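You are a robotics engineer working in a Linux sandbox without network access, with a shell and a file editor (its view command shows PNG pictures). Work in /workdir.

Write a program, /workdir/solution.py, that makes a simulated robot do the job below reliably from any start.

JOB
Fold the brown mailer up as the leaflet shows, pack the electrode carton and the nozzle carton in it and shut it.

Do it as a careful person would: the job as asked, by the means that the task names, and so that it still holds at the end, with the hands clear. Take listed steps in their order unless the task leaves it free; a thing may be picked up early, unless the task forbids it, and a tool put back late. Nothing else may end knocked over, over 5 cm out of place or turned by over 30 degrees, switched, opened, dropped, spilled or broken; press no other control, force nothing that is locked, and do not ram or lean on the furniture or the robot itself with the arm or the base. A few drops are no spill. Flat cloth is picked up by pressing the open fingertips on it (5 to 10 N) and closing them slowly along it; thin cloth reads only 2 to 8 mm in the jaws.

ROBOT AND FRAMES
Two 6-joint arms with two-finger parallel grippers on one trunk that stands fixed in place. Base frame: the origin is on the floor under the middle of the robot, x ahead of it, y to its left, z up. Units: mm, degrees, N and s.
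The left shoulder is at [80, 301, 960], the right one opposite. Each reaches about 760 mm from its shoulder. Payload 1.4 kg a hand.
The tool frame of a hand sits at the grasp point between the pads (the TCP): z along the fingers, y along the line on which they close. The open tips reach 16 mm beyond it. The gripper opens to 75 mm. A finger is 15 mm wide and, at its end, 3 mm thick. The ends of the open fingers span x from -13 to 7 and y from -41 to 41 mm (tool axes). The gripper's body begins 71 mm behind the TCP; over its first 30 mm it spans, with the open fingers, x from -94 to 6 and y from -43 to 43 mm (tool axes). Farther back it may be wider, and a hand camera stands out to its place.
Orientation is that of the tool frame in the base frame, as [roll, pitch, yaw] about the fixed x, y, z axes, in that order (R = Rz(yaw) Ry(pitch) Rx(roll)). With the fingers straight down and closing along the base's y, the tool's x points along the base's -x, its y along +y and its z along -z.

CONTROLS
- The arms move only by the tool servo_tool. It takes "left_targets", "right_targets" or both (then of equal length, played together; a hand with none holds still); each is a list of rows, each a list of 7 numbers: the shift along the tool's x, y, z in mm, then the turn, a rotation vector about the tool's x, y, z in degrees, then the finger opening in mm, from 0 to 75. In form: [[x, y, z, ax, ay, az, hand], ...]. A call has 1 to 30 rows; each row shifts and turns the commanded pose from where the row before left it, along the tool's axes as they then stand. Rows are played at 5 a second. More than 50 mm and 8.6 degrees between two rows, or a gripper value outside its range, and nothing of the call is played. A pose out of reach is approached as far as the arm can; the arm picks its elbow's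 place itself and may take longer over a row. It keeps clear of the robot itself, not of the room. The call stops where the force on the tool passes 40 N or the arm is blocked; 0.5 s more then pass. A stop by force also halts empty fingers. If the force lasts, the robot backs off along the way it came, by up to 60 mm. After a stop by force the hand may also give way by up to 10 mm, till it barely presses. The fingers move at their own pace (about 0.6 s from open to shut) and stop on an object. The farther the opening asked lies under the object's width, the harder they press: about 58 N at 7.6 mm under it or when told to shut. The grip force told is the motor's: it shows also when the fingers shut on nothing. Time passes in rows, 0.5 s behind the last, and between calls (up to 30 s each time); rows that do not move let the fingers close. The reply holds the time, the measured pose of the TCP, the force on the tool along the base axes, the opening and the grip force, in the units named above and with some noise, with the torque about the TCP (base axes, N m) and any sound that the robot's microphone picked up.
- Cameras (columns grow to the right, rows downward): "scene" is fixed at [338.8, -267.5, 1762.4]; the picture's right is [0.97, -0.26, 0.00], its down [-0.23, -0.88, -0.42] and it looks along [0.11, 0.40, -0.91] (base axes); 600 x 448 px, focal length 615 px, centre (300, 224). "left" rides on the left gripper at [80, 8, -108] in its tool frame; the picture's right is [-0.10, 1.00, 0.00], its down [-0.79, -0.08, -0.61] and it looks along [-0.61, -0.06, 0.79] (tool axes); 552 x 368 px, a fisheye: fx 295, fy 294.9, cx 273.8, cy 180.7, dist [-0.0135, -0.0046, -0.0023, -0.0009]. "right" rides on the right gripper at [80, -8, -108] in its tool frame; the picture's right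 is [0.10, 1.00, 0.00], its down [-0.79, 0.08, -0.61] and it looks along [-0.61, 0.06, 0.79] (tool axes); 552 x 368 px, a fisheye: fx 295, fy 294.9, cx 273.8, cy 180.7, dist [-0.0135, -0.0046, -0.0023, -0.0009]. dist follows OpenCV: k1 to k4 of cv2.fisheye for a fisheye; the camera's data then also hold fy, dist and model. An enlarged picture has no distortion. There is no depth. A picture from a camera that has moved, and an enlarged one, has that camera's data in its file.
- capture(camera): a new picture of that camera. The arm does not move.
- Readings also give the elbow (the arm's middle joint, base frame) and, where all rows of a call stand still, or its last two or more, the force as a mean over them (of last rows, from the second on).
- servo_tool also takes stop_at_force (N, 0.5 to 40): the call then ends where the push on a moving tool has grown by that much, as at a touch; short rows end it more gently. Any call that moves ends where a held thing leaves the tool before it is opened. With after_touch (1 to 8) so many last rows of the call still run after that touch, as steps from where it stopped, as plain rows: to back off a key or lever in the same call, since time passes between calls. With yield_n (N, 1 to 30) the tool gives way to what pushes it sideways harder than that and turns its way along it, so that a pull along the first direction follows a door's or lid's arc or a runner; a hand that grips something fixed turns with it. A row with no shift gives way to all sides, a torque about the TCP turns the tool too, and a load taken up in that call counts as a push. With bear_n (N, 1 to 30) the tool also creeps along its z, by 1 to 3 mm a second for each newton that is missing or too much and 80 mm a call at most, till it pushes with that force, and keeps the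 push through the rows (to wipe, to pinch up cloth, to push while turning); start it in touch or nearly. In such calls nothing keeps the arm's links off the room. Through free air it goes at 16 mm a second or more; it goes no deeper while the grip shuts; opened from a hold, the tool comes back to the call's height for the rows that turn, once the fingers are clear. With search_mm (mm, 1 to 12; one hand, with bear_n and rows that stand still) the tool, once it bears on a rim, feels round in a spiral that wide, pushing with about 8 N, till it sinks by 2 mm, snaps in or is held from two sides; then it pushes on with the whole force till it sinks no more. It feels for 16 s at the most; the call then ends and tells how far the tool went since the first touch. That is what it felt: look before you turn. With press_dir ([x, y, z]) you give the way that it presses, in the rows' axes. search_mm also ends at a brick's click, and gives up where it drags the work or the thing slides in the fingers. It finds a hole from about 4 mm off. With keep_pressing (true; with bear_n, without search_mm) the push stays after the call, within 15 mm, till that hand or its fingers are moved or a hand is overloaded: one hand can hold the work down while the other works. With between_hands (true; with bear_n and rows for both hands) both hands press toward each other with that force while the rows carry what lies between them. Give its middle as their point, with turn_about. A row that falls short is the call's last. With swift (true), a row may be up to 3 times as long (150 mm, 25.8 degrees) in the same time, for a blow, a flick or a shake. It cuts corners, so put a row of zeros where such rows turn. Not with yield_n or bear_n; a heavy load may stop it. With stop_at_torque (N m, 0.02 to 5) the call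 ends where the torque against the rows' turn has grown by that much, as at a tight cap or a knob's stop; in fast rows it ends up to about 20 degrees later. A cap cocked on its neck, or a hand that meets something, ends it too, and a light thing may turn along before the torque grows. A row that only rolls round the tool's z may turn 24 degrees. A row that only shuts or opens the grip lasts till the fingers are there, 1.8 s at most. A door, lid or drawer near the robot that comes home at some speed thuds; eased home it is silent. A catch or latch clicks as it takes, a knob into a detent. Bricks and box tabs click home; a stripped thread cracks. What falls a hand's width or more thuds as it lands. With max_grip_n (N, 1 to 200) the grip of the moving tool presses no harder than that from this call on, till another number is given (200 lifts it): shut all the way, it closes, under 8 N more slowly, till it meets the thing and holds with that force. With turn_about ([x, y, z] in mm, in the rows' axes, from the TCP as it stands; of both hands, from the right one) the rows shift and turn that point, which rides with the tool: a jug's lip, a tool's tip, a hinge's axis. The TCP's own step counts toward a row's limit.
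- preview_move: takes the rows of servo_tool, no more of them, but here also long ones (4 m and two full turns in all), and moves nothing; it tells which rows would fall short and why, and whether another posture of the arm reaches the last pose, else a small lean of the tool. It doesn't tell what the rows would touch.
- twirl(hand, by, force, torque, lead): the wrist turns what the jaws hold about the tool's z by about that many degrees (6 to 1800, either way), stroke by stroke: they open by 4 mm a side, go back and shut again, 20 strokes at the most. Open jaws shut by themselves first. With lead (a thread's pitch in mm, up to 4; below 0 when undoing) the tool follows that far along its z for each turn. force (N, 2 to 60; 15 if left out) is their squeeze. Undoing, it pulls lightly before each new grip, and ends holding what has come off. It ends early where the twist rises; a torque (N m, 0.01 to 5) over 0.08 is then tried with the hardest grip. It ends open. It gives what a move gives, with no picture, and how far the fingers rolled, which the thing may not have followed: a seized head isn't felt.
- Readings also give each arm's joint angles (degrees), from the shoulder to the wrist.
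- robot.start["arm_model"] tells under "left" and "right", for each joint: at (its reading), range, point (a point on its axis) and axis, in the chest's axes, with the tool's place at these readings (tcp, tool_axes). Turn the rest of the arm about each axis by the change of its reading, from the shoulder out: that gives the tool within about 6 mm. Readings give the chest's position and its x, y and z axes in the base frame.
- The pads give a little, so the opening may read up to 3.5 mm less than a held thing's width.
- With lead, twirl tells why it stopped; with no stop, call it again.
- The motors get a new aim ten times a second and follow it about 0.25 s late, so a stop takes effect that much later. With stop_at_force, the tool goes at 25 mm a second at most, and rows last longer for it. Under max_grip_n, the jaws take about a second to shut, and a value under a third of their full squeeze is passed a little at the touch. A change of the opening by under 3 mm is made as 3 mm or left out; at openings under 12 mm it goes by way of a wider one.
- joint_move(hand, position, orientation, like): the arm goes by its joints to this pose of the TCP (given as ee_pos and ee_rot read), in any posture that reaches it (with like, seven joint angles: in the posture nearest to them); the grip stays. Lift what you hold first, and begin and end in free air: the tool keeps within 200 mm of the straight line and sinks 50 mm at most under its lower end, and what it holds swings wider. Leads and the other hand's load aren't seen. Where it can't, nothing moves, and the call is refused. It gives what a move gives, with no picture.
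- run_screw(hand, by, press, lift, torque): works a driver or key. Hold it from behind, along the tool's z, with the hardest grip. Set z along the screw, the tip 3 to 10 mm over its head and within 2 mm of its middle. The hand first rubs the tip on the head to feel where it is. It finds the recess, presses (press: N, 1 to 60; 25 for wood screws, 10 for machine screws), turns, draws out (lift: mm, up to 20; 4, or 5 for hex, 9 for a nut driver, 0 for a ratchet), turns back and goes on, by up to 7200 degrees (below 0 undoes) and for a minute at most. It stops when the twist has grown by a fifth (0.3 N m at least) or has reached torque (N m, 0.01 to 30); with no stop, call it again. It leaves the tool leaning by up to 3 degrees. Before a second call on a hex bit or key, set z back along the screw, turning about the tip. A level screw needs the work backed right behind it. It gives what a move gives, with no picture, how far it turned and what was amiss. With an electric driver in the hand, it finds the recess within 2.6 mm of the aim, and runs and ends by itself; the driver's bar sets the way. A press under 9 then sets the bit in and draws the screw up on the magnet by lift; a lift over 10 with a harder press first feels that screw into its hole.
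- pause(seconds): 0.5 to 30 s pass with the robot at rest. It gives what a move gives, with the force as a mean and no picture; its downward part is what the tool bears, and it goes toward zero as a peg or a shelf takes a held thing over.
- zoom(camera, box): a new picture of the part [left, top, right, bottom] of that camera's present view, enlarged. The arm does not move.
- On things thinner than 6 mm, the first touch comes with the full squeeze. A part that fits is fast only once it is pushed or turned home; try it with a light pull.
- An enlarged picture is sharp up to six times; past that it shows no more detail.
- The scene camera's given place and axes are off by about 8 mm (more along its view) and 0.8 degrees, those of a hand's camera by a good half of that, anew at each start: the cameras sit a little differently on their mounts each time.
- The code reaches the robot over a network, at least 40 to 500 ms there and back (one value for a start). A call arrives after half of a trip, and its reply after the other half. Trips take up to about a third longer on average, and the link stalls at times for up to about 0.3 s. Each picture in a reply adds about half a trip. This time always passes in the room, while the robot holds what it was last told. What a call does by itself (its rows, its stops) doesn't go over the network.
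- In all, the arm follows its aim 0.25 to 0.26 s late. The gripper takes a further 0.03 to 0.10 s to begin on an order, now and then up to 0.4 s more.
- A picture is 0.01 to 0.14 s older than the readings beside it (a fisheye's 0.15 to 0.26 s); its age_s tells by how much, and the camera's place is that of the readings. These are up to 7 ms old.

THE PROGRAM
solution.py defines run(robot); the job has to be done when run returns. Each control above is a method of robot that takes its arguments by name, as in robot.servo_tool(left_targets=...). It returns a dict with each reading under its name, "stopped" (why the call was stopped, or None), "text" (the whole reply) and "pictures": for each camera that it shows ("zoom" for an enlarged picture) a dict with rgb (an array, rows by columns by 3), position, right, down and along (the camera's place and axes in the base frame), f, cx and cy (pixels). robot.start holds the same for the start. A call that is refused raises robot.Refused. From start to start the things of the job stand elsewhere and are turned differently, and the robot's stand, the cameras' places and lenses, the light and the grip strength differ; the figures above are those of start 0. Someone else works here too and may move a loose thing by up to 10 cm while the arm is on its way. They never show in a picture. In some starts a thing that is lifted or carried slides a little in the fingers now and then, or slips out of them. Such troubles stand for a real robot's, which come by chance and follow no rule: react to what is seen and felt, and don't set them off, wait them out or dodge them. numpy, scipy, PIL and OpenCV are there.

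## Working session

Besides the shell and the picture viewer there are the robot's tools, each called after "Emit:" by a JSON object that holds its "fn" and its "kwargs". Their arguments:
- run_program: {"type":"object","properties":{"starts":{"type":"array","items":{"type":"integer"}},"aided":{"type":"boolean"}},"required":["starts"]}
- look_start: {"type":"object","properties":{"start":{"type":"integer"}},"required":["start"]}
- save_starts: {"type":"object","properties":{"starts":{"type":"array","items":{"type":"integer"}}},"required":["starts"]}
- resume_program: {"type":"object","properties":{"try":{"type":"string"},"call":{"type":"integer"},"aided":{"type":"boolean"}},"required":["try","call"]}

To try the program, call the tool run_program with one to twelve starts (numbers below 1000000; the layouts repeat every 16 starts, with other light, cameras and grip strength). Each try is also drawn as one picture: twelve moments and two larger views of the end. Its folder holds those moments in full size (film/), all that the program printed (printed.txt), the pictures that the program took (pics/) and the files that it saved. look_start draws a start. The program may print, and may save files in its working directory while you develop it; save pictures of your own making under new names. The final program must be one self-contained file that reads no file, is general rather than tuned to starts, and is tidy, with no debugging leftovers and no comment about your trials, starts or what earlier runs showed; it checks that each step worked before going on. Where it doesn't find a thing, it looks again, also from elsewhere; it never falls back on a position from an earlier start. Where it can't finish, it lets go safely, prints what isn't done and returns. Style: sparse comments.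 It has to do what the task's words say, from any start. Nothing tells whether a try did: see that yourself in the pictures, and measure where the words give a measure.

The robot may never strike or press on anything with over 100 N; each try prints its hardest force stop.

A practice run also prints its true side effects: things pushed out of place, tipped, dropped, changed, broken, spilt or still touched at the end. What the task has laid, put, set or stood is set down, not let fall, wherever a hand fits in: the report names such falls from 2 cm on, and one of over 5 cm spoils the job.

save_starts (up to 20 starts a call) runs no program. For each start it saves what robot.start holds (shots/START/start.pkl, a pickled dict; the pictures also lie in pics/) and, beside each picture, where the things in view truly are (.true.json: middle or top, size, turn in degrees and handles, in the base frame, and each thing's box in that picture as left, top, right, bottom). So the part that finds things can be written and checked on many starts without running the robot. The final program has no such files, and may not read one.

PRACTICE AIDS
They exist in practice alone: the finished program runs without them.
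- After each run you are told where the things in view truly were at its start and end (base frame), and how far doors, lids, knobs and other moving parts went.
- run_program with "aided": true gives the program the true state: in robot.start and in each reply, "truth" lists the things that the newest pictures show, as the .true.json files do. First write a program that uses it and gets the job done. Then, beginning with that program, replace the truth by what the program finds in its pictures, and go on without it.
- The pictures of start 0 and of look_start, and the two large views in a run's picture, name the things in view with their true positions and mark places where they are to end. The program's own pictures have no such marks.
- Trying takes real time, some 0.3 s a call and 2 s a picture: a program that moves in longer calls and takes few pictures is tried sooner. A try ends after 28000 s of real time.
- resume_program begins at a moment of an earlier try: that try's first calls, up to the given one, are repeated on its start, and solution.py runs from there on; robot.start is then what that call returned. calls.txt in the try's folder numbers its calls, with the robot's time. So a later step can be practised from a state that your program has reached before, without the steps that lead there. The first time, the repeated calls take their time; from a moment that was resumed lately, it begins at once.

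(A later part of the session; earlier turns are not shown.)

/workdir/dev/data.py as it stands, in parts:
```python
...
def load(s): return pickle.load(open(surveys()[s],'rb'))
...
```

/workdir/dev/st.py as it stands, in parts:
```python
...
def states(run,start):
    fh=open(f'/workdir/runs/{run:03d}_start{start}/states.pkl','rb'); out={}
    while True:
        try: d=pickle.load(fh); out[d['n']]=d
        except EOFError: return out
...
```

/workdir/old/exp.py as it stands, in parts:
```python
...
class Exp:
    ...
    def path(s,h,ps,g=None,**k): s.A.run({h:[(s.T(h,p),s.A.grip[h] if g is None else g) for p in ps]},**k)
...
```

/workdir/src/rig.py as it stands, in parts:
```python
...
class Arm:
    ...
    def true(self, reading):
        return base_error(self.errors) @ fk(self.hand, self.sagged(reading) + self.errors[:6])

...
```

```bash
cd /workdir; grep -n -E "^==|Looking|INTERR|DRIFT|LOOK" runs/083_start72/log.txt | cut -c1-220 | tail -n 50
```

```text
102:205 LOOK ear 2 sup 0.85/356 err 1.0,0.7/-0.3 Lbe=87 t 418
103:== 11 the left front ear 205
106:212 LOOK ear 2 sup 0.89/378 err 0.7,-0.1/-0.3 Lfe=83 t 432
107:== 12 the left side wall 212
115:223 LOOK raise_edge 2 sup 0.81/336 err 0.4,1.2/-0.3 Linner=1(+6) Ltop=14(-7) Louter=-0 t 456
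120:INTERRUPTED stopped in row 4 (left hand): the held thing left the tool; the commanded pose is now the measured one []
121:INTERRUPTED stopped in row 4 (left hand): the held thing left the tool; the commanded pose is now the measured one []
129:INTERRUPTED stopped in row 3 (left hand): the force on the tool passed its limit at 40 N (the readings are from after the stop); the commanded pose is now the measured one []
130:INTERRUPTED stopped in row 3 (left hand): the force on the tool passed its limit at 40 N (the readings are from after the stop); the commanded pose is now the measured one []
131:Looking again: a hand has met something in its way.
132:250 LOOK regain 3 sup 0.89/1078 err 1.0,-0.1/-0.3 Linner=66 t 519
146:INTERRUPTED stopped in row 2 (left hand): the force on the tool passed its limit at 41 N (the readings are from after the stop); the commanded pose is now the measured one []
147:INTERRUPTED stopped in row 2 (left hand): the force on the tool passed its limit at 41 N (the readings are from after the stop); the commanded pose is now the measured one []
148:Looking again: a hand has met something in its way.
149:281 LOOK regain 3 sup 0.85/1003 err 1.0,-0.0/-0.2 Ltop=75 t 593
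150:== 13 the right side wall 282
158:294 LOOK raise_edge 2 sup 0.86/400 err 1.3,-0.5/-0.2 Linner=104(-6) Rinner=1(+3) Ltop=75(+7) Rtop=13(-10) Router=-0(+4) t 623
163:INTERRUPTED stopped in row 4 (right hand): the held thing left the tool; the commanded pose is now the measured one []
164:INTERRUPTED stopped in row 4 (right hand): the held thing left the tool; the commanded pose is now the measured one []
170:313 LOOK side 2 sup 0.89/665 err 0.6,-0.1/-0.1 Ltop=75(+6) Linner=104(-6) Rtop=81 t 669
171:== 14 packing the electrode carton 313
182:331 LOOK contents 2 sup 0.78/504 err -0.0,-3.3/-0.3 Ltop=75(+7) Linner=104(-6) t 711
184:== 15 packing the nozzle carton 331
194:348 LOOK contents 2 sup 0.83/426 err 2.4,-1.2/-0.4 Ltop=75(+7) Linner=104(-6) t 752
197:== 16 the right wing 348
205:369 LOOK first_wing 2 sup 0.82/645 err 1.6,-0.8/-0.2 Rwing=90 Ltop=75(+7) t 805
206:== 17 the left wing and the tuck flap 369
220:403 LOOK wing_and_tuck 2 sup 0.77/659 err 1.6,-0.7/-0.2 tuck=50(-3) Lwing=95 t 884
221:== 18 shutting the lid 403
228:417 LOOK close 3 sup 0.75/301 err 1.8,-0.1/-0.0 tuck=108 lid=52 t 911
230:421 LOOK close 3 sup 0.72/318 err 1.9,0.1/-0.2 tuck=118(-11) lid=52 t 913
232:425 LOOK close 3 sup 0.73/332 err 2.0,0.6/-0.2 tuck=128(-20) lid=47 t 915
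241:INTERRUPTED stopped in row 4 (right hand): the force on the tool passed its limit at 42 N (the readings are from after the stop); the commanded pose is now the measured one []
242:INTERRUPTED stopped in row 4 (right hand): the force on the tool passed its limit at 42 N (the readings are from after the stop); the commanded pose is now the measured one []
243:Looking again: a hand has met something in its way.
244:446 LOOK regain 3 sup 0.84/1038 err 1.7,0.1/-0.2 Rwing=73(+13) lid=20 t 956
251:460 LOOK close 3 sup 0.65/306 err 1.1,-0.0/0.1 tuck=135(-21) lid=27 Rwing=71(+21) Rtop=95(-13) t 982
262:475 LOOK close 2 sup 0.67/580 err -0.5,0.2/-0.1 Rtop=95(-14) Rinner=84(+13) Rwing=73(+21) tuck=87(+28) lid=22(-4) t 1013
263:Looking again: the card has sprung back.
264:484 LOOK regain 3 sup 0.85/1026 err 1.1,-0.8/-0.2 Rwing=73(+20) Rtop=95(-14) tuck=87 Rinner=84(+13) lid=22 t 1031
271:498 LOOK close 3 sup 0.70/302 err 1.6,0.1/0.1 tuck=135(-21) lid=27 Rwing=70(+21) Rtop=95(-13) t 1058
282:513 LOOK close 2 sup 0.59/378 err -1.7,1.3/-0.6 Rtop=95(-13) Rwing=73(+18) Rinner=84(+14) tuck=89 lid=21(+68) t 1089
283:Looking again: the mailer does not look as it should.
284:522 LOOK regain 3 sup 0.73/863 err 0.9,-1.3/-0.0 Rwing=73(+22) Rtop=95(-12) tuck=89(-2) Rinner=84(+12) lid=21 t 1108
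291:536 LOOK close 3 sup 0.67/333 err 0.5,-0.2/0.1 tuck=136(-21) lid=27 Rwing=70(+20) Rtop=95(-13) t 1135
299:INTERRUPTED None [('right hand out of reach, approached as far as the arm can', "row 2 (row 2: the arm would meet the robot's body; short by 3.0 mm and 1.0 degrees)")]
303:DRIFT right 48.50534516424844
304:Looking again: the right hand has not got to [ 215. -510.  950.].
306:557 LOOK regain 3 sup 0.48/419 err 152.6,39.8/8.0 Rwing=73(+20) Rtop=95(-25) Rinner=84(+11) tuck=88(-2) lid=26(+35) t 1175
307:566 LOOK regain 3 sup 0.88/888 err 3.4,-1.0/-0.0 tuck=88(+16) lid=26 Rwing=73(+15) Rtop=95(-12) Rinner=84(+13) t 1199
```

```bash
cd /workdir; sed -n 107,262p runs/083_start72/log.txt | cut -c1-200 | grep -v INTERR; ls runs/083_start72 runs/083_start72/film
```

```text
== 12 the left side wall 212
214 square l [-59  55  45] [ 0  1 -1] g0.0/44  back=90.6 lid=-2.8
215 squared l [-58  74  47] [ 2 -4  2] g0.0/44  
edge at 0.0
218 down l [-218  -26    1] [ 1  1 12] g60.1/0  
219 edge l [-207  -26    3] [-10  -1   0] g61.0/5 -1,1/0/0 
220 up l [-179  -27   68] [-2  0 -1] g60.5/0  Linner=14.6 Ltop=35.0 Louter=11.4
221 off l [-219  -27   37] [0 1 1] g60.3/0  Linner=0.8 Ltop=14.2 Louter=-0.0
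223 LOOK raise_edge 2 sup 0.81/336 err 0.4,1.2/-0.3 Linner=1(+6) Ltop=14(-7) Louter=-0 t 456
edge at 16.0
226 in l [-194   -7    3] [-1  2  0] g0.0/44 0,-1/0/0 Linner=1.9 Ltop=16.4 Louter=1.6
228 rolled l [-69  -5  33] [-5 -3  5] g38.3/1  Linner=46.8 Ltop=88.3 Louter=90.4 Lfe=93.0 Lbe=90.0 front=83.0
229 deep l [-75  -2  14] [-1 -1  2] g28.4/1  Linner=68.6 Louter=88.8 Lfe=89.3 Ltop=90.8 back=87.1
231 pinch l [-84  -3  16] [ 1  3 -3] g8.5/36 -1,-1/1/0 Louter=90.0 Linner=111.1 Ltop=68.9
232 press l [-89  -8   8] [-1 -1 26] g8.6/37  
233 press l [-89  -9   6] [-2 -4 31] g8.6/36  
234 again l [-84  -5  32] [ 0  1 -3] g11.5/0  Linner=109.2
235 pinch l [-84  -5  32] [-1  0  0] g8.6/35  Linner=111.0
236 press l [-89 -10  26] [-1 -2 27] g8.6/35  
237 press l [-90 -11  23] [-2 -3 30] g8.6/35  
Looking again: a hand has met something in its way.
250 LOOK regain 3 sup 0.89/1078 err 1.0,-0.1/-0.3 Linner=66 t 519
254 hold r [ 44 -12   0] [ 4 -2 28] g0.0/43 -1,0/0/0 Lfe=82.9 Lbe=87.0 Linner=65.9
255 hold r [ 43 -11   3] [ 5 -4 23] g0.0/43  
257 raised l [-61  -9  67] [-2 -3  1] g63.2/0  Ltop=49.3 Lfe=90.0 Lbe=90.0
258 rolled l [-70  -9  34] [-1  1  2] g39.8/0  Linner=76.2 Ltop=59.7
259 deep l [-76  -5  15] [-1 -2  0] g27.7/0  Linner=92.5 Louter=88.4 Ltop=67.8
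261 pinch l [-85  -5  17] [ 1  2 -4] g8.6/36 -1,1/0/0 Louter=90.0 Linner=111.3 Ltop=68.7
262 press l [-88  -8  11] [-1 -2 27] g8.6/35 -2,1/0/0 
263 press l [-90 -10   8] [-2 -5 32] g8.6/35  
264 again l [-84  -7  33] [ 0 -1 -4] g11.9/1  Linner=106.4
265 pinch l [-85  -7  34] [-1  0 -3] g8.6/32  Linner=112.1
266 press l [-89 -10  28] [-2 -2 26] g8.6/32  
267 press l [-90 -12  24] [-1 -2 28] g8.6/32  
268 press l [-91 -12  24] [-2 -5 36] g8.6/32  Linner=109.9 Ltop=70.2
Looking again: a hand has met something in its way.
281 LOOK regain 3 sup 0.85/1003 err 1.0,-0.0/-0.2 Ltop=75 t 593
== 13 the right side wall 282
285 hold l [-44 -11   3] [-3 -4 28] g0.0/41 -1,0/0/0 Linner=104.4 Ltop=74.7
286 hold l [-43 -11   4] [-4 -4 20] g0.0/42  
edge at 0.0
289 down r [219 -26   2] [ 0 -1  8] g59.9/0  
290 edge r [208 -26   3] [10 -1  1] g60.8/4  
291 up r [180 -27  68] [2 1 0] g60.1/1  Rinner=14.7 Rtop=33.4 Router=11.7
292 off r [219 -26  38] [ 0 -1  1] g59.9/0  Rinner=0.6 Rtop=12.9 Router=-0.0
294 LOOK raise_edge 2 sup 0.86/400 err 1.3,-0.5/-0.2 Linner=104(-6) Rinner=1(+3) Ltop=75(+7) Rtop=13(-10) Router=-0(+4) t 623
edge at 14.7
297 in r [196  -6   4] [ 2  2 -1] g0.0/44  Rinner=2.2 Rtop=15.6 Router=1.9
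299 rolled r [70 -4 35] [ 3 -3  4] g38.9/1 -1,1/0/0 Rinner=40.7 Rtop=90.9 Router=90.4 Rfe=90.0 Rbe=90.0
300 deep r [76 -1 16] [0 1 3] g28.1/1  Rinner=66.4 front=84.0
302 pinch r [85  0 18] [ 1  0 -1] g8.8/26  Rinner=109.5 Rtop=70.6
303 press r [89 -6  8] [ 1 -4 27] g8.8/25 0,1/0/0 Rinner=106.7 Rtop=73.5
304 press r [89 -7  6] [ 2 -5 31] g8.8/25  Rinner=100.4 Rtop=80.0 heard=click
306 open r [86 -4 16] [-1  2 -1] g25.9/0  Rinner=98.4 Rtop=80.9 front=87.5
307 away r [ 86 -30  81] [-1  1 -1] g25.9/0  
313 LOOK side 2 sup 0.89/665 err 0.6,-0.1/-0.1 Ltop=75(+6) Linner=104(-6) Rtop=81 t 669
== 14 packing the electrode carton 313
316 SPOT electrode left True 0.1,-2.1/-1
317 at l [-386   94   10] [0 1 1] g64.1/0 -1,0/0/0 
318 SPOT electrode left True 2.0,-4.1/-1
319 grip l [-386   94    8] [0 2 1] g37.6/22  
320 over l [ 1 -2 86] [-2 -2 -1] g37.6/22 0,0/0/0 
322 in l [ 0  2 33] [0 0 0] g37.6/22  
323 put l [ 0  0 15] [-4 -4  8] g37.6/22  
324 open l [ 1  3 14] [-1  0  0] g42.7/0  back=88.0
325 up l [-5 -3 41] [ 3  3 -1] g0.0/42  
326 nudged l [ 1 30 18] [ 2  2 -1] g36.4/0 -1,5/0/0 
331 LOOK contents 2 sup 0.78/504 err -0.0,-3.3/-0.3 Ltop=75(+7) Linner=104(-6) t 711
INSIDE electrode [ -3. -15.  11.] (4, 0) [-2. -1.] 0.92
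== 15 packing the nozzle carton 331
334 SPOT nozzle right True -2.8,-4.9/1
335 at r [388 -16  11] [-1  0  2] g64.4/0 0,3/0/0 
336 SPOT nozzle right True -2.8,-2.9/-1
337 grip r [388 -16  10] [0 0 0] g35.6/22  
338 over r [ 1  7 88] [-2  2 -1] g35.6/21  
340 in r [-1 25 45] [ 1 -2  0] g35.6/21  
341 put r [-1 25 25] [0 0 0] g35.6/21  
342 open r [-1 26 25] [ 2 -2  0] g40.7/0 0,0/0/0 lid=-1.8
343 up r [ 3 18 53] [-2  2 -1] g0.0/37  
348 LOOK contents 2 sup 0.83/426 err 2.4,-1.2/-0.4 Ltop=75(+7) Linner=104(-6) t 752
INSIDE electrode [ -5. -19.  11.] (4, 0) [2. 1.] 0.81
INSIDE nozzle [-4. 28. 11.] (0, 0) [ 2. -0.] 0.92
== 16 the right wing 348
353 pinch l [-31  58 180] [-1 -2  0] g2.2/57 -3,2/0/0 tuck=2.4
354 hold l [-33  33 176] [ 0 -1 15] g2.0/57 -2,2/0/0 lid=11.2
357 60 r [ 99  18 113] [ 2  4 -1] g0.0/41 -3,2/0/0 Rwing=57.6 tuck=0.6 lid=12.6
358 top r [ 51  25 119] [1 0 0] g0.0/41 -2,2/0/2 Rwing=154.0 tuck=-1.0 lid=15.6
358 top l [-30  29 175] [-3  0 14] g2.0/57  
360 off r [ 99  15 115] [ 0 -3  0] g0.0/41 -2,3/0/1 Rwing=90.5 front=88.4
363 open l [-31  45 179] [1 1 0] g34.0/0 -2,3/0/0 lid=3.8
369 LOOK first_wing 2 sup 0.82/645 err 1.6,-0.8/-0.2 Rwing=90 Ltop=75(+7) t 805
== 17 the left wing and the tuck flap 369
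374 pinch r [ 32  45 177] [0 1 1] g2.2/58 -2,1/0/0 tuck=0.5 lid=5.5
375 hold r [ 33  31 173] [ 1  0 14] g2.0/57  lid=11.8
378 60 l [-98  18 116] [-3  4  0] g0.0/44  Lwing=57.6 tuck=-1.9 Ltop=79.0 lid=14.1 Linner=100.2
379 top l [-50  24 122] [-1 -2  0] g0.0/43 -2,2/-1/2 Lwing=159.6 lid=17.1
379 top r [ 31  28 171] [ 1 -2 14] g2.0/57  
381 off l [-99  15 117] [ 0 -2  0] g0.0/43 -2,3/0/1 Lwing=94.6 lid=16.0
388 wall l [-40 -52  46] [ 0  2 12] g2.3/57 -2,3/0/0 tuck=-0.7 lid=1.7
389 bend r [ 33  65 174] [0 0 5] g2.2/58  tuck=29.3 lid=-5.3
390 bend r [ 33  74 169] [ 0 -1  2] g2.2/57  tuck=59.7 lid=-12.8 back=86.5
391 bend r [ 34  81 161] [ 0 -1  5] g2.2/57  tuck=83.7 lid=-18.0
392 bend r [ 34  86 154] [ 0 -1  4] g2.0/57  tuck=100.6 lid=-21.4 back=85.3
393 back r [ 32  50 171] [0 0 1] g2.0/58  tuck=60.1 lid=-2.2 back=87.7
398 open r [ 31  27 169] [ 1 -1  0] g34.0/0 -2,2/0/0 tuck=50.5 lid=4.0 back=89.3
403 LOOK wing_and_tuck 2 sup 0.77/659 err 1.6,-0.7/-0.2 tuck=50(-3) Lwing=95 t 884
== 18 shutting the lid 403
410 half r [ -2 -17 125] [0 0 2] g58.7/0 -2,1/0/0 back=91.3 tuck=57.0 lid=45.5
410 half l [ 0 58 45] [1 1 0] g0.0/40  
411 curl r [  0 -19 116] [-1  1  2] g55.8/0  tuck=66.3 lid=48.6
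412 curl r [  1 -19 110] [-2  0  2] g49.1/0 -2,2/0/0 tuck=79.2 lid=50.7
413 curl r [  2 -17 108] [-1 -2  2] g43.6/2  tuck=93.5
414 curl r [  1 -14 105] [ 0 -2  4] g40.0/1  tuck=107.7 lid=52.0
417 LOOK close 3 sup 0.75/301 err 1.8,-0.1/-0.0 tuck=108 lid=52 t 911
418 curl r [  1  -8 104] [ 2 -7  3] g40.0/2 -2,4/0/0 tuck=118.2
421 LOOK close 3 sup 0.72/318 err 1.9,0.1/-0.2 tuck=118(-11) lid=52 t 913
422 curl r [  0  -2 102] [ 3 -7  3] g40.0/1  tuck=128.4 lid=47.8
425 LOOK close 3 sup 0.73/332 err 2.0,0.6/-0.2 tuck=128(-20) lid=47 t 915
426 curl r [ -1   7 102] [ 1 -6  2] g39.8/0  tuck=135.9 lid=39.1
427 enter r [-2  7 95] [-2  1  2] g37.1/1  tuck=140.8 lid=40.1
428 enter r [-4  0 88] [-2  1  2] g37.1/2 -2,3/0/0 lid=47.1
429 enter r [-3 -5 81] [0 0 5] g37.3/3  lid=53.3
430 enter r [-2 -4 78] [ 0 -2  5] g37.3/2  lid=56.4
431 free r [ -2 -37  70] [ 3 -1 11] g75.1/1 0,-14/0/0 tuck=93.3 lid=53.9
432 down r [ -2 -36  67] [ 6 -4 20] g75.1/3 -1,-14/-1/0 tuck=96.4 front=89.9
433 down r [ -1 -38  59] [11 -6 33] g74.7/0 -1,-14/0/0 tuck=98.6 front=91.3
Looking again: a hand has met something in its way.
446 LOOK regain 3 sup 0.84/1038 err 1.7,0.1/-0.2 Rwing=73(+13) lid=20 t 956
453 half r [ -4 -10 127] [2 1 4] g58.7/0 -2,0/0/0 tuck=94.0 back=89.5 lid=27.3 Rwing=74.1 Rtop=95.1 Rinner=84.2
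453 half l [-2 59 42] [ 0  3 -2] g0.0/39  
454 curl r [ -4 -10 119] [0 0 3] g52.4/1 -2,-6/0/0 tuck=108.7 Rwing=72.9
455 curl r [ -4  -9 116] [-1  2  3] g48.6/0 -2,-7/0/0 tuck=117.6
456 curl r [  0  -8 112] [-1  2  4] g44.5/1 -1,-11/0/0 tuck=127.1 Rwing=71.8
457 curl r [  1  -5 110] [-2  2  3] g39.1/1 0,-12/0/0 tuck=135.3
460 LOOK close 3 sup 0.65/306 err 1.1,-0.0/0.1 tuck=135(-21) lid=27 Rwing=71(+21) Rtop=95(-13) t 982
461 enter r [ -1  -5 105] [-1  2  5] g36.5/2 0,-13/0/0 tuck=139.9 Rwing=70.4
462 enter r [ -2  -3 102] [1 3 9] g37.1/4 0,-13/-1/0 tuck=143.2 Rwing=69.5 Rtop=96.0
463 enter r [ -2  -2 103] [ 0  3 10] g37.3/6 0,-13/-1/2 tuck=149.1
464 enter r [ -2  -2 103] [ 0  4 10] g37.3/7  Rwing=68.6 Rinner=83.2
465 free r [  1 -36  77] [ 4 -2 15] g75.1/0 2,-37/1/2 tuck=91.6 Rwing=72.7 Rtop=94.9 Rinner=84.4
466 down r [  2 -33  71] [ 7 -7 28] g75.1/0 2,-37/1/3 lid=28.8 tuck=112.8 back=88.3 Router=89.5
467 down r [  2 -23  68] [ 8 -6 31] g75.1/0 1,-36/1/6 tuck=120.4 Rtop=95.9 Rinner=83.4
468 down r [  3 -23  67] [10 -7 36] g75.1/0 1,-35/1/6 lid=29.9 back=87.3
469 off r [  2 -22  66] [ 8 -6 36] g75.1/0  Rwing=71.7
470 off r [  3 -32 120] [ 0  0 -3] g75.1/0 1,-34/1/0 tuck=87.3 lid=24.4 Rwing=72.7 back=88.3 Rtop=94.9 Rinner=84.4
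475 LOOK close 2 sup 0.67/580 err -0.5,0.2/-0.1 Rtop=95(-14) Rinner=84(+13) Rwing=73(+21) tuck=87(+28) lid=22(-4) t 1013
runs/083_start72:
calls.txt
eyes.pkl
film
film.png
first.pkl
log.txt
looks.pkl
pics
printed.txt
solution.py
states.pkl

runs/083_start72/film:
00_0s.png
01_41s.png
02_65s.png
03_117s.png
04_179s.png
05_258s.png
06_421s.png
07_557s.png
08_690s.png
09_859s.png
10_1008s.png
11_1207s.png
```

```bash
cd /workdir; cat > /tmp/e.py <<'E'
import sys; sys.path.insert(0,'/workdir/dev')
from st import *
for st in (64,65,66,67,68,69,70,71,72,73,76,79):
    S=states(83,st); S=list(S.values()) if isinstance(S,dict) else S
    d=S[-1]; print(st,d['edge'],d['foot'].min(0) if len(d['foot']) else None,d['foot'].max(0) if len(d['foot']) else None)
E
python3 /tmp/e.py; cat dev/st.py; grep -n "def find_edge" -A45 src/see.py; cat runs/083_start70/printed.txt | head; ls runs/083_start70
```

```text
64 318.0 [ 741 -402  740] [837 591 740]
65 264.0 [ 681 -585  740] [834 558 740]
66 318.0 [ 726 -585  740] [834 567 740]
67 309.0 [ 708 -564  740] [837 591 740]
68 312.0 [ 726 -585  740] [834 591 740]
69 111.0 [ 528 -402  740] [834 591 740]
70 396.0 [ 630 -585  740] [837 477 740]
71 310.5 [ 723 -564  740] [837 591 740]
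72 129.0 [ 561 -585  740] [834 591 740]
73 210.0 [ 627 -585  740] [837 543 740]
76 291.0 [ 708 -555  740] [837 513 740]
79 252.0 [ 672 -585  740] [834 591 740]
import sys; sys.path.insert(0,'/workdir/dev')
from lab import *
def states(run,start):
    fh=open(f'/workdir/runs/{run:03d}_start{start}/states.pkl','rb'); out={}
    while True:
        try: d=pickle.load(fh); out[d['n']]=d
        except EOFError: return out
if __name__=='__main__':
    S=states(int(sys.argv[1]),int(sys.argv[2])); h=sys.argv[3]
    for n in map(int,sys.argv[4:]):
        r=S[n]['last']; q=ik(h,read_pose(r,h))[0]; c=S[n]['arms'][h].command
        print(n,r[h+'_ee_pos'],'cmd',c[:3,3],'F',r[h+'_ft_force'],r[h+'_wrist_torque'],'q',q,'shelf %.0f'%arm_gap(h,q,0,SHELF),(r['stopped'] or '')[:30])
109:def find_edges(view, frames, reach):
110-    """For each rim point in sight: its panel, its place there, the normal in the picture, and the edge found along it."""
111-    eye, axes = view.pose[:3, 3], frames[RIM_PANEL, :3, :3]
112-    points, out = placed(frames, RIM_PANEL, RIM_POINT), np.einsum('nij,nj->ni', axes, RIM_OUT)
113-    along = np.cross(axes[:, :, 2], out)
114-    aside = np.cross(along, points - eye)
115-    aside *= (np.sign((aside * out).sum(1)) / (np.linalg.norm(aside, axis=1) + 1e-9))[:, None]
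116-    local = RIM_POINT + np.outer(np.sign((aside * axes[:, :, 2]).sum(1)) * CARD / 2, UP)
117-    behind = np.minimum(*(cast_rays(frames, eye, points + gap * aside, RIM_PANEL) for gap in (2.5, 5)))
118-    points = placed(frames, RIM_PANEL, local)
119-    uv = view.project(points)
120-    normal = (view.project(points + along) - uv)[:, ::-1] * (1, -1)
121-    normal *= (np.sign(((view.project(points + aside) - uv) * normal).sum(1)) / (np.linalg.norm(normal, axis=1) + 1e-9))[:, None]
122-    seen = (behind > 12) & (sample(view.open, uv[:, None])[:, 0] > 0.99) & ((points - eye) @ view.pose[:3, 2] > 30)
123-    steps = np.arange(-reach - 4, reach + 4.1, 0.5)
124-    lines = uv[:, None] + steps[:, None] * normal[:, None]
125-    rgb, card, free = (sample(image, lines) for image in (view.rgb, view.card, view.open))
126-    inside, outside = (card[:, :-16] + card[:, 3:-13]) / 2, (card[:, 13:-3] + card[:, 16:]) / 2
127-    slope = np.linalg.norm(rgb[:, 9:-7] - rgb[:, 7:-9], axis=2)
128-    contrast = np.linalg.norm(rgb[:, 12:-4] - rgb[:, 4:-12], axis=2) / (np.linalg.norm(rgb[:, 12:-4] + rgb[:, 4:-12], axis=2) / 2 + 30)
129-    fits = np.where(np.isinf(behind)[:, None], ramp(inside - outside, 0.2, 0.7) * ramp(contrast, 0.03, 0.12),
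130-                    inside * ramp(contrast, 0.15, 0.4) * (reach < 9))
131-    fits *= free[:, :-16] * free[:, 16:]
132-    best = (fits * np.sqrt(slope) * np.exp(-0.5 * (steps[8:-8] / reach) ** 2))[:, 1:-1].argmax(1) + 1
133-    rows = np.arange(len(best))
134-    around = np.clip(best[:, None] + np.arange(-3, 4), 0, slope.shape[1] - 1)
135-    weights = slope[rows[:, None], around] ** 3 + 1e-9
136-    offset = np.where(fits[rows, best] > 0.4, (steps[8:-8][around] * weights).sum(1) / weights.sum(1), np.nan)
137-    return RIM_PANEL[seen], local[seen], normal[seen], (uv + offset[:, None] * normal)[seen], np.isinf(behind)[seen]
138-
139-
140-def overlap(views, frames):
141-    """How well the mailer's outline covers the card-coloured pixels, in square millimetres."""
142-    corners = np.concatenate([apply(t, c) for t, c in zip(frames, CORNERS)])
143-    total = 0.0
144-    for view in views:
145-        mask = np.zeros(view.votes[::2, ::2].shape, np.uint8)
146-        for outline in np.split((4 * view.project(corners)).astype(np.int32), np.cumsum([len(c) for c in CORNERS])[:-1]):
147-            cv2.fillPoly(mask, [outline], 1, shift=3)
148-        total += view.votes[::2, ::2][mask > 0].sum() * (2 * np.linalg.norm(frames[0, :3, 3] - view.pose[:3, 3]) / view.focal[0]) ** 2
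149-    return total
150-
151-
152-class Fit:
153-    """The mailer's pose and folds, fitted to pictures. slack: how far the pose's six freedoms and the named folds may be off."""
154-
--
297:def find_edge(views, pose):
298-    """The x of the table's near edge: its wooden trim and the floor are tinted, its top is not."""
299-    clear = sample(cv2.dilate((LABELS >= 0).astype(np.float32), np.ones((31, 31))), apply(inv(pose), PLAN)[..., :2] + 280) == 0
300-    clear &= abs(PLAN[..., 1]) < 380
301-    found = []
302-    for view in views:
303-        seen = (plan(view, view.open, 0) > 0.99) & clear
304-        share = (cv2.dilate(plan(view, view.colours['any'] * view.open, 0), np.ones((3, 1))) * seen).sum(1) / (seen.sum(1) + 15)
305-        found += [PLAN[:, 0, 0][(share > 0.5) & (PLAN[:, 0, 0] < 420)].max(initial=0)]
306-    return np.median([x for x in found if x > 0] or [150])
307-
308-
309-def find_obstacles(view, known):
310-    """Points round the coloured things at the back of the table, but for those near the known points."""
311-    cells = (plan(view, view.colours['any'] * view.open, 0) > 0.9) & (PLAN[..., 0] > 520) & (abs(PLAN[..., 1]) < 560)
312-    cells[cells] = cKDTree(known[:, :2]).query(PLAN[cells][:, :2])[0] > 25
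313-    cells = cv2.morphologyEx(cells.astype(np.uint8), cv2.MORPH_OPEN, np.ones((4, 4)))
314-    cells = cv2.morphologyEx(cv2.dilate(cells, np.ones((21, 21))), cv2.MORPH_CLOSE, np.ones((21, 21)))
315-    outlines = cv2.findContours(cells, cv2.RETR_EXTERNAL, cv2.CHAIN_APPROX_NONE)[0]
316-    foot = np.array([PLAN[i, j] for outline in outlines for j, i in outline[::4, 0] if i < 270]).reshape(-1, 3)
317-    return np.concatenate([foot + (0.25 * z, 0, TABLE + z) for z in range(0, 251, 25)])
318-
319-
320-def find_tips(views, guesses):
321-    """The apexes of the open fingers, which stay in place in these pictures of one hand camera."""
322-    red = np.percentile([view.rgb[..., 0] for view in views], 80, axis=0)
323-    tips = []
324-    for u, v in guesses.round().astype(int):
325-        patch = cv2.resize(red[v - 25:v + 40, u - 25:u + 25], None, fx=5, fy=5, interpolation=cv2.INTER_CUBIC)
326-        _, parts = cv2.connectedComponents((patch < np.percentile(patch, (2, 60)).mean()).astype(np.uint8))
327-        rows, columns = np.nonzero(parts == np.bincount(parts[-1])[1:].argmax() + 1)
328-        top = rows < rows.min() + 18
329-        tips.append((np.array([columns[top].mean(), rows[top].max() - 17]) - 2) / 5 + (u - 25, v - 25))
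330-    return np.array(tips)
rig.Trouble: the flat mailer cannot be brought into place 541 701 Looking again: the flat mailer cannot be brought into place. Looking again: the flat mailer cannot be brought into place. Looking again: the flat mailer cannot be brought into place. Looking again: the flat mailer cannot be brought into place.
calls.txt
eyes.pkl
film
film.png
first.pkl
log.txt
looks.pkl
pics
printed.txt
solution.py
states.pkl
```

```bash
cd /workdir; ls runs/083_start70/pics | head -20; cat mont.py; sed -n 1,108p src/see.py; cat src/eyes.py
```

```text
000_left.json
000_left.png
000_right.json
000_right.png
000_scene.json
000_scene.png
004_scene.json
004_scene.png
005_scene.json
005_scene.png
006_zoom.json
006_zoom.png
009_left.json
009_left.png
011_left.json
011_left.png
014_left.json
014_left.png
016_left.json
016_left.png
import cv2,sys,glob,numpy as np
def mont(files,out,cols=3,scale=1.0,label=True):
    a=[]
    for f in files:
        im=cv2.imread(f) if isinstance(f,str) else f
        if scale!=1: im=cv2.resize(im,None,fx=scale,fy=scale,interpolation=cv2.INTER_AREA if scale<1 else cv2.INTER_CUBIC)
        if label and isinstance(f,str): cv2.putText(im,f.split('/')[-1][:-4],(3,14),0,.5,(0,0,255),1)
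        a.append(im)
    h=max(i.shape[0] for i in a); w=max(i.shape[1] for i in a)
    rows=(len(a)+cols-1)//cols
    M=np.zeros((rows*h,cols*w,3),'u1')
    for k,i in enumerate(a): M[k//cols*h:k//cols*h+i.shape[0],k%cols*w:k%cols*w+i.shape[1]]=i
    cv2.imwrite(out,M)
if __name__=='__main__':
    cols=int(sys.argv[1]); scale=float(sys.argv[2]); mont(sys.argv[3:],'/workdir/v/m.png',cols,scale)
from rig import *
from scipy.spatial import cKDTree

NAMES = list(PANELS)
CARTON_HEIGHT = 17.0


def sample(image, uv, border=0):
    uv = np.asarray(uv, np.float32)
    return cv2.remap(image, uv[..., 0], uv[..., 1], cv2.INTER_LINEAR, borderValue=(border,) * 4)


def ramp(value, low, high):
    return np.clip((value - low) / (high - low), 0, 1)


def camera_pose(picture):
    axes = np.column_stack([picture['right'], picture['down'], picture['along']])
    return frame(Ro.from_matrix(axes).as_matrix(), picture['position'])


class Camera:
    """A camera's pose (columns: right, down, along) and lens. lens: per cent more focal length, and a shift in pixels."""

    def __init__(self, picture, pose, lens=(0, 0, 0)):
        self.pose, self.focal = pose, np.array([picture['f'], picture.get('fy', picture['f'])]) * (1 + lens[0] / 100)
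        self.centre = np.array([picture['cx'], picture['cy']]) - 0.5 + lens[1:]
        self.dist = picture['dist'] if picture.get('model') == 'fisheye' else None

    def project(self, points):
        d = (points - self.pose[:3, 3]) @ self.pose[:3, :3]
        if self.dist is None:
            return d[..., :2] / np.maximum(d[..., 2:], 1.0) * self.focal + self.centre
        r = np.maximum(np.hypot(d[..., 0], d[..., 1]), 1e-9)
        a = np.minimum(np.arctan2(r, d[..., 2]), 1.4)
        return d[..., :2] * (a * np.polyval([*self.dist[::-1], 1], a * a) / r)[..., None] * self.focal + self.centre


class View(Camera):
    """A picture with its pixels sorted by colour. blockers: convex clouds of points that hide parts of it."""

    def __init__(self, picture, pose, lens, blockers):
        super().__init__(picture, pose, lens)
        self.rgb = cv2.GaussianBlur(picture['rgb'].astype(np.float32), (0, 0), 0.7)
        self.open = np.ones(self.rgb.shape[:2], np.float32)
        for points in blockers:
            ahead = points[apply(inv(pose), points)[:, 2] > 0.25 * np.linalg.norm(points - pose[:3, 3], axis=1)]
            if len(ahead) > 2:
                cv2.fillConvexPoly(self.open, cv2.convexHull(self.project(ahead).round().astype(np.int32)), 0)
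        self.open = cv2.erode(self.open, np.ones((9, 9)))

    def balance(self, cast):
        tint = np.log(self.rgb + 8) - cast.astype(np.float32)
        redness, greenness = tint[..., 0] - tint[..., 1], tint[..., 1] - tint[..., 2]
        redness += ramp(self.rgb[..., 0], 243, 252) * np.maximum(0, np.minimum(0.55 * greenness, 0.17) - redness)  # clipped red
        warmth = redness + greenness
        hue = redness / np.maximum(warmth, 0.13)
        self.colours = {'blue': ramp(-warmth, 0.25, 0.45), 'yellow': ramp(warmth - 3 * redness, 0.15, 0.35) * (warmth > 0.25),
                        'any': ramp(abs(warmth), 0.12, 0.25)}
        self.card = ramp(warmth, 0.13, 0.29) * ramp(hue, 0.17, 0.25) * ramp(hue, 0.8, 0.65) * (1 - self.colours['yellow'])
        self.votes = (self.card - (1 - self.card) * ramp(self.rgb.max(2), 35, 70)) * self.open


def rim(outline, step):
    """Points along a polygon, and the outward normals there."""
    sense = np.sign(cv2.contourArea(outline.astype(np.float32), True))
    rows = []
    for a, b in zip(outline, np.roll(outline, -1, 0)):
        n = int(np.linalg.norm(b - a) / step + 0.6)
        rows += [(*(a + (b - a) * (i + 0.5) / n), *(sense * unit(b - a)[::-1] * (1, -1))) for i in range(n)]
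    return np.array(rows)


def blank_labels():
    labels = np.full((560, 560), -1, np.int32)
    for k, name in enumerate(NAMES):
        cv2.fillPoly(labels, [((PANELS[name][3] + 280) * 8).astype(np.int32)], k, shift=3)
    return labels


LABELS = blank_labels()
RIMS = [rim(PANELS[name][3], 5.0) for name in NAMES]
RIM_PANEL = np.concatenate([np.full(len(r), k) for k, r in enumerate(RIMS)])
RIM_POINT, RIM_OUT = level(np.concatenate(RIMS)[:, :2], CARD / 2), level(np.concatenate(RIMS)[:, 2:], 0)
CORNERS = [level(np.concatenate([np.linspace(a, b, int(np.linalg.norm(b - a) / 40) + 1, False)
                                 for a, b in zip(PANELS[name][3], np.roll(PANELS[name][3], -1, 0))]), CARD / 2) for name in NAMES]


def stacked(pose, folds):
    return np.array(list(panel_frames(pose, folds).values()))


def placed(frames, panel, points):
    return np.einsum('nij,nj->ni', frames[panel, :3, :3], points) + frames[panel, :3, 3]


def cast_rays(frames, eye, points, own):
    """How far behind these points the rays from the eye first meet another panel."""
    depth, length = np.full(len(points), np.inf), np.linalg.norm(points - eye, axis=1)
    for k, t in enumerate(frames):
        origin, rays = apply(inv(t), eye), (points - eye) @ t[:3, :3]
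        far = (CARD / 2 - origin[2]) / (rays[:, 2] + 1e-9)
        x, y = np.clip(origin[:2] + far[:, None] * rays[:, :2] + 280.5, 0, 559).astype(int).T
        hit = (LABELS[y, x] == k) & (far > 0) & (own != k)
        depth[hit] = np.minimum(depth[hit], ((far - 1) * length)[hit])
    return depth


from see import *

CAMERAS = (*HANDS, 'scene')
HAND_SLACK = np.r_[[2.0] * 6, 3, 3, 3, 0.3, 0.7, 0.3, 3, 3, 4.5, 0.35, 0.35, 0.35, 0.3, 2, 2]
ERROR_SLACK = np.r_[HAND_SLACK, HAND_SLACK, [0.001] * 12, 8, 8, 10, 0.9, 0.9, 0.9, 0.3, 0.001, 0.001]
SHAKE = np.array([0.5, 0.5, 0.5, 0.07, 0.07, 0.07])
APEXES = np.array([(6.5, -39, TIP), (6.5, 39, TIP)])
FISHEYE_GAIN, EDGE_BIAS = 0.7, -0.26


class Shot:
    """A picture, and how the arm that carries its camera stood."""

    def __init__(self, rig, name, picture):
        self.name, self.picture, self.mount = name, picture, camera_pose(picture)
        if name in HANDS:
            reading = read_pose(rig.last, name)
            self.q, self.mount = rig.arms[name].sagged(reading), inv(reading) @ self.mount

    def tool(self, errors):
        return base_error(errors) @ fk(self.name, self.q + errors[:6]) if self.name in HANDS else np.eye(4)

    def camera(self, errors):
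        lens = errors[18:21] + (FISHEYE_GAIN * (self.name in HANDS), 0, 0)
        return self.picture, self.tool(errors) @ self.mount @ twist(errors[12:18]), lens


class Eyes:
    """Takes pictures, and learns from sights of the flat blank how the arms and cameras are off."""

    def __init__(self, rig):
        self.rig, self.casts, self.sights, self.tips, self.blanks = rig, {}, [], {}, []
        self.x = np.zeros(63)

    def errors(self, name):
        return self.x[21 * CAMERAS.index(name):][:21]

    def take(self, name, points=None):
        """A new view; of the scene camera, enlarged round these points if any are given."""
        robot = self.rig.robot
        if name == 'scene' and points is not None:
            picture = robot.start['pictures'][name]
            uv = Camera(*Shot(self.rig, name, picture).camera(self.errors(name))).project(points)
            size = np.array(picture['rgb'].shape[1::-1])
            low = np.clip(uv.min(0) - 12, 0, size - 80)
            high = np.clip(uv.max(0) + 12, low + 80, size)
            picture = robot.zoom(camera=name, box=np.r_[low, high].astype(int).tolist())['pictures']['zoom']
        else:
            picture = robot.capture(camera=name)['pictures'][name]
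        return self.view(Shot(self.rig, name, picture))

    def view(self, shot):
        rig = self.rig
        arms = [part for hand in HANDS for part in arm_parts(hand, ik(hand, rig.pose(hand))[0], rig.width(hand), hand != shot.name)]
        view = View(*shot.camera(self.errors(shot.name)), SHELF_PARTS + arms)
        view.shot = shot
        if self.casts.get(shot.name) is None:
            self.casts[shot.name] = table_cast(view)
        view.balance(np.zeros(3) if self.casts[shot.name] is None else self.casts[shot.name])
        return view

    def renewed(self, view):
        Camera.__init__(view, *view.shot.camera(self.errors(view.shot.name)))
        return view

    def blank(self, index=-1, x=None):
        index %= len(self.blanks)
        return self.blanks[index] @ planar(*(self.x[63 + 3 * index:][:3] if x is None else x), 0)

    def new_blank(self, pose):
        self.blanks.append(pose)
        self.x = np.r_[self.x, 0, 0, 0]

    def learn(self, view):
        """Takes in a view of the newest blank, if its outline shows there."""
        known = sum(shot.name == view.shot.name for shot, *_ in self.sights)
        slack = np.array([22, 22, 10, 2.5, 2.5, 3])
        for scale in (0.3, 1, 1.6)[known < 2:]:
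            fit = Fit([view], self.blank(), {}, scale * slack, {}).search().refine()
            fit = Fit([view], fit.state()[0], {}, slack, {}).refine((3,))
            if fit.support() > 0.72 and fit.met.sum() > 70:
                self.sights.append((view.shot, len(self.blanks) - 1, fit.local[fit.met], fit.normal[fit.met], fit.edge[fit.met]))
                self.solve()
                return True
        return False

    def learn_tips(self, views):
        shot = views[0].shot
        self.tips[shot.name] = find_tips(views, Camera(shot.picture, shot.mount).project(APEXES))
        self.solve()

    def misses(self, sight, z):
        shot, index, local, normal, edge = sight
        uv = Camera(*shot.camera(z)).project(apply(self.blank(index, z[21:]), local))
        return ((uv - edge) * normal).sum(1) + EDGE_BIAS

    def tip_misses(self, shot, z):
        return (Camera(*shot.camera(z)).project(apply(shot.tool(z), APEXES)) - self.tips[shot.name]).ravel() / 1.5

    def solve(self):
        slack = np.r_[ERROR_SLACK, [30, 30, 4] * len(self.blanks)]
        for _ in range(2):
            certainty, pull = np.diag(slack ** -2.0), -self.x / slack ** 2
            for sight in self.sights:
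                shot, index = sight[:2]
                used = np.r_[21 * CAMERAS.index(shot.name) + np.arange(21), 63 + 3 * index + np.arange(3)]
                for misses, subject, shaken in [(self.misses, sight, 1)] + [(self.tip_misses, shot, 0)] * (shot.name in self.tips):
                    miss = misses(subject, self.x[used])
                    slopes = np.array([misses(subject, self.x[used] + d) - miss for d in 0.01 * np.eye(24)]).T / 0.01
                    own = slopes[:, 12:18] * SHAKE * shaken
                    weighed = slopes.T - slopes.T @ own @ np.linalg.solve(own.T @ own + np.eye(6), own.T)
                    certainty[np.ix_(used, used)] += weighed @ slopes
                    pull[used] -= weighed @ miss
            self.x = self.x + np.linalg.solve(certainty, pull)
        for hand, arm in self.rig.arms.items():
            arm.errors = self.errors(hand)
```

```bash
cd /workdir; ls runs/083_start70/pics/*.png | head -18 | tr '\n' ' '; python3 mont.py 4 0.7 $(ls runs/083_start70/pics/*.png | sed -n 4,16p | grep -v zoom); sed -n 235,296p src/see.py; ls shots | tr '\n' ' '; python3 -c "
import json;d=json.load(open('/workdir/shots/0/pics/000_scene.true.json'));print([ (t['name']) for t in (d if isinstance(d,list) else d['things'])][:8])" 
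```

```text
runs/083_start70/pics/000_left.png runs/083_start70/pics/000_right.png runs/083_start70/pics/000_scene.png runs/083_start70/pics/004_scene.png runs/083_start70/pics/005_scene.png runs/083_start70/pics/006_zoom.png runs/083_start70/pics/009_left.png runs/083_start70/pics/011_left.png runs/083_start70/pics/014_left.png runs/083_start70/pics/016_left.png runs/083_start70/pics/020_right.png runs/083_start70/pics/023_right.png runs/083_start70/pics/025_right.png runs/083_start70/pics/028_right.png runs/083_start70/pics/030_zoom.png runs/083_start70/pics/031_scene.png runs/083_start70/pics/032_scene.png runs/083_start70/pics/033_scene.png     parts = [(part + (0, grip / 2, 0)) * (1, s, 1) for part in FINGER for s in (1, -1)]
    parts += [shell(-94, 6, y, y + 30, -95, -71, 25) for y in (-60, -30, 0, 30)] + BODY[hand][1:] * camera
    limbs = [np.r_[a + 1.15 * r * BALL, b + 1.15 * r * BALL] for a, b, r in capsules + [(p[1], p[2], 45)]]
    return [apply(tool, part) for part in parts] + limbs * camera


SHELF_PARTS = [block(*xs, y, y + 28, z, z + 33) for xs in ((-60, 70), (70, 130), (130, 163)) for y in range(-420, 420, 28) for z in (830, 862)]
PLAN_STEP = 3.0
PLAN = np.dstack([*np.mgrid[30:930:PLAN_STEP, -660:660:PLAN_STEP], np.zeros((300, 440))])


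def plan(view, image, height):
    """An image seen from above, on a level over the table; rows run along x, columns along y."""
    return sample(image, view.project(PLAN + (TABLE + height) * UP))


def table_cast(view):
    """The colour of the commonest bright tint in front of the robot."""
    tint = plan(view, np.log(view.rgb + 8) * view.open[..., None], 0)[100:220, 50:390].reshape(-1, 3)
    tint = tint[tint.min(1) > np.log(70)]
    if len(tint) < 500:
        return None
    warmth = tint[:, 0] - tint[:, 2]
    tint = tint[abs(warmth - np.percentile(warmth, 25)) < 0.08]
    return np.median(tint - tint[:, 1:2], 0)


def find_blank(view):
    """The pose at which the flat blank best covers the card-coloured pixels, the share of it that they fill, and the share in sight."""
    votes = cv2.copyMakeBorder(cv2.resize(plan(view, view.votes, CARD), None, fx=0.5, fy=0.5, interpolation=cv2.INTER_AREA), *[47] * 4, cv2.BORDER_CONSTANT)
    spots = np.dstack([*np.mgrid[-47:48, -47:48] * 2 * PLAN_STEP, np.zeros((95, 95))])
    shape = (LABELS >= 0).astype(np.float32)
    shape = 1.5 * shape - 0.5 * cv2.dilate(shape, np.ones((37, 37)))
    best = []
    for yaw in range(-180, 180, 4):
        scores = cv2.matchTemplate(votes, sample(shape, (spots @ rot(UP, yaw))[..., :2] + 280), cv2.TM_CCORR)
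        i, j = np.unravel_index(scores.argmax(), scores.shape)
        best.append((scores.max() * (2 * PLAN_STEP) ** 2 / (LABELS >= 0).sum(), *(PLAN[2 * i, 2 * j, :2] + PLAN_STEP / 2), yaw))
    share, *pose = max(best)
    return planar(*pose), share, sample(view.open, view.project(mailer_points(planar(*pose), {}))[:, None]).mean()


def find_carton(view, colour, size, near, reach):
    """The pose of a carton of this colour and size that lies level within reach of a place, and how well it fits (up to 1)."""
    n, top = int(reach / 2) + 48, near + CARTON_HEIGHT * UP
    grid = np.dstack([*np.mgrid[-n:n + 1, -n:n + 1] * 2.0, np.zeros((2 * n + 1,) * 2)])
    solid = view.colours[colour].copy()
    for outline in cv2.findContours((solid > 0.5).astype(np.uint8), cv2.RETR_EXTERNAL, cv2.CHAIN_APPROX_SIMPLE)[0]:
        cv2.fillConvexPoly(solid, cv2.convexHull(outline), 1)
    votes, best = sample(solid - (1 - solid) * view.open, view.project(grid + top)), []
    to_eye, patch = view.pose[:3, 3] - near, grid[n - 48:n + 49, n - 48:n + 49]
    for yaw in range(0, 180, 2):
        beyond = np.min([(abs((patch / (1 - f) - f * to_eye) @ rot(UP, yaw))[..., :2] - np.divide(size, 2)).max(2)
                         for f in np.linspace(0, CARTON_HEIGHT / to_eye[2], 3)], 0)
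        inside, ring = ramp(beyond, 3, -5), ramp(beyond, -3, 5) * ramp(beyond, 16, 14)
        scores = cv2.matchTemplate(votes, (inside / inside.sum() - ring / ring.sum()).astype(np.float32) / 2, cv2.TM_CCORR)
        i, j = np.unravel_index(scores.argmax(), scores.shape)
        best.append((scores[i, j], *(near + grid[i + 48, j + 48])[:2], yaw))
    score, *pose = max(best)
    return planar(*pose, near[2]), score


0 1 10 11 12 13 14 15 2 3 4 5 6 7 8 9 ['brown mailer', 'electrode carton', 'brown mailer inside', 'nozzle carton', 'brown mailer left front ear', 'brown mailer front wall', 'brown mailer left outer wall', 'brown mailer right front ear']
```

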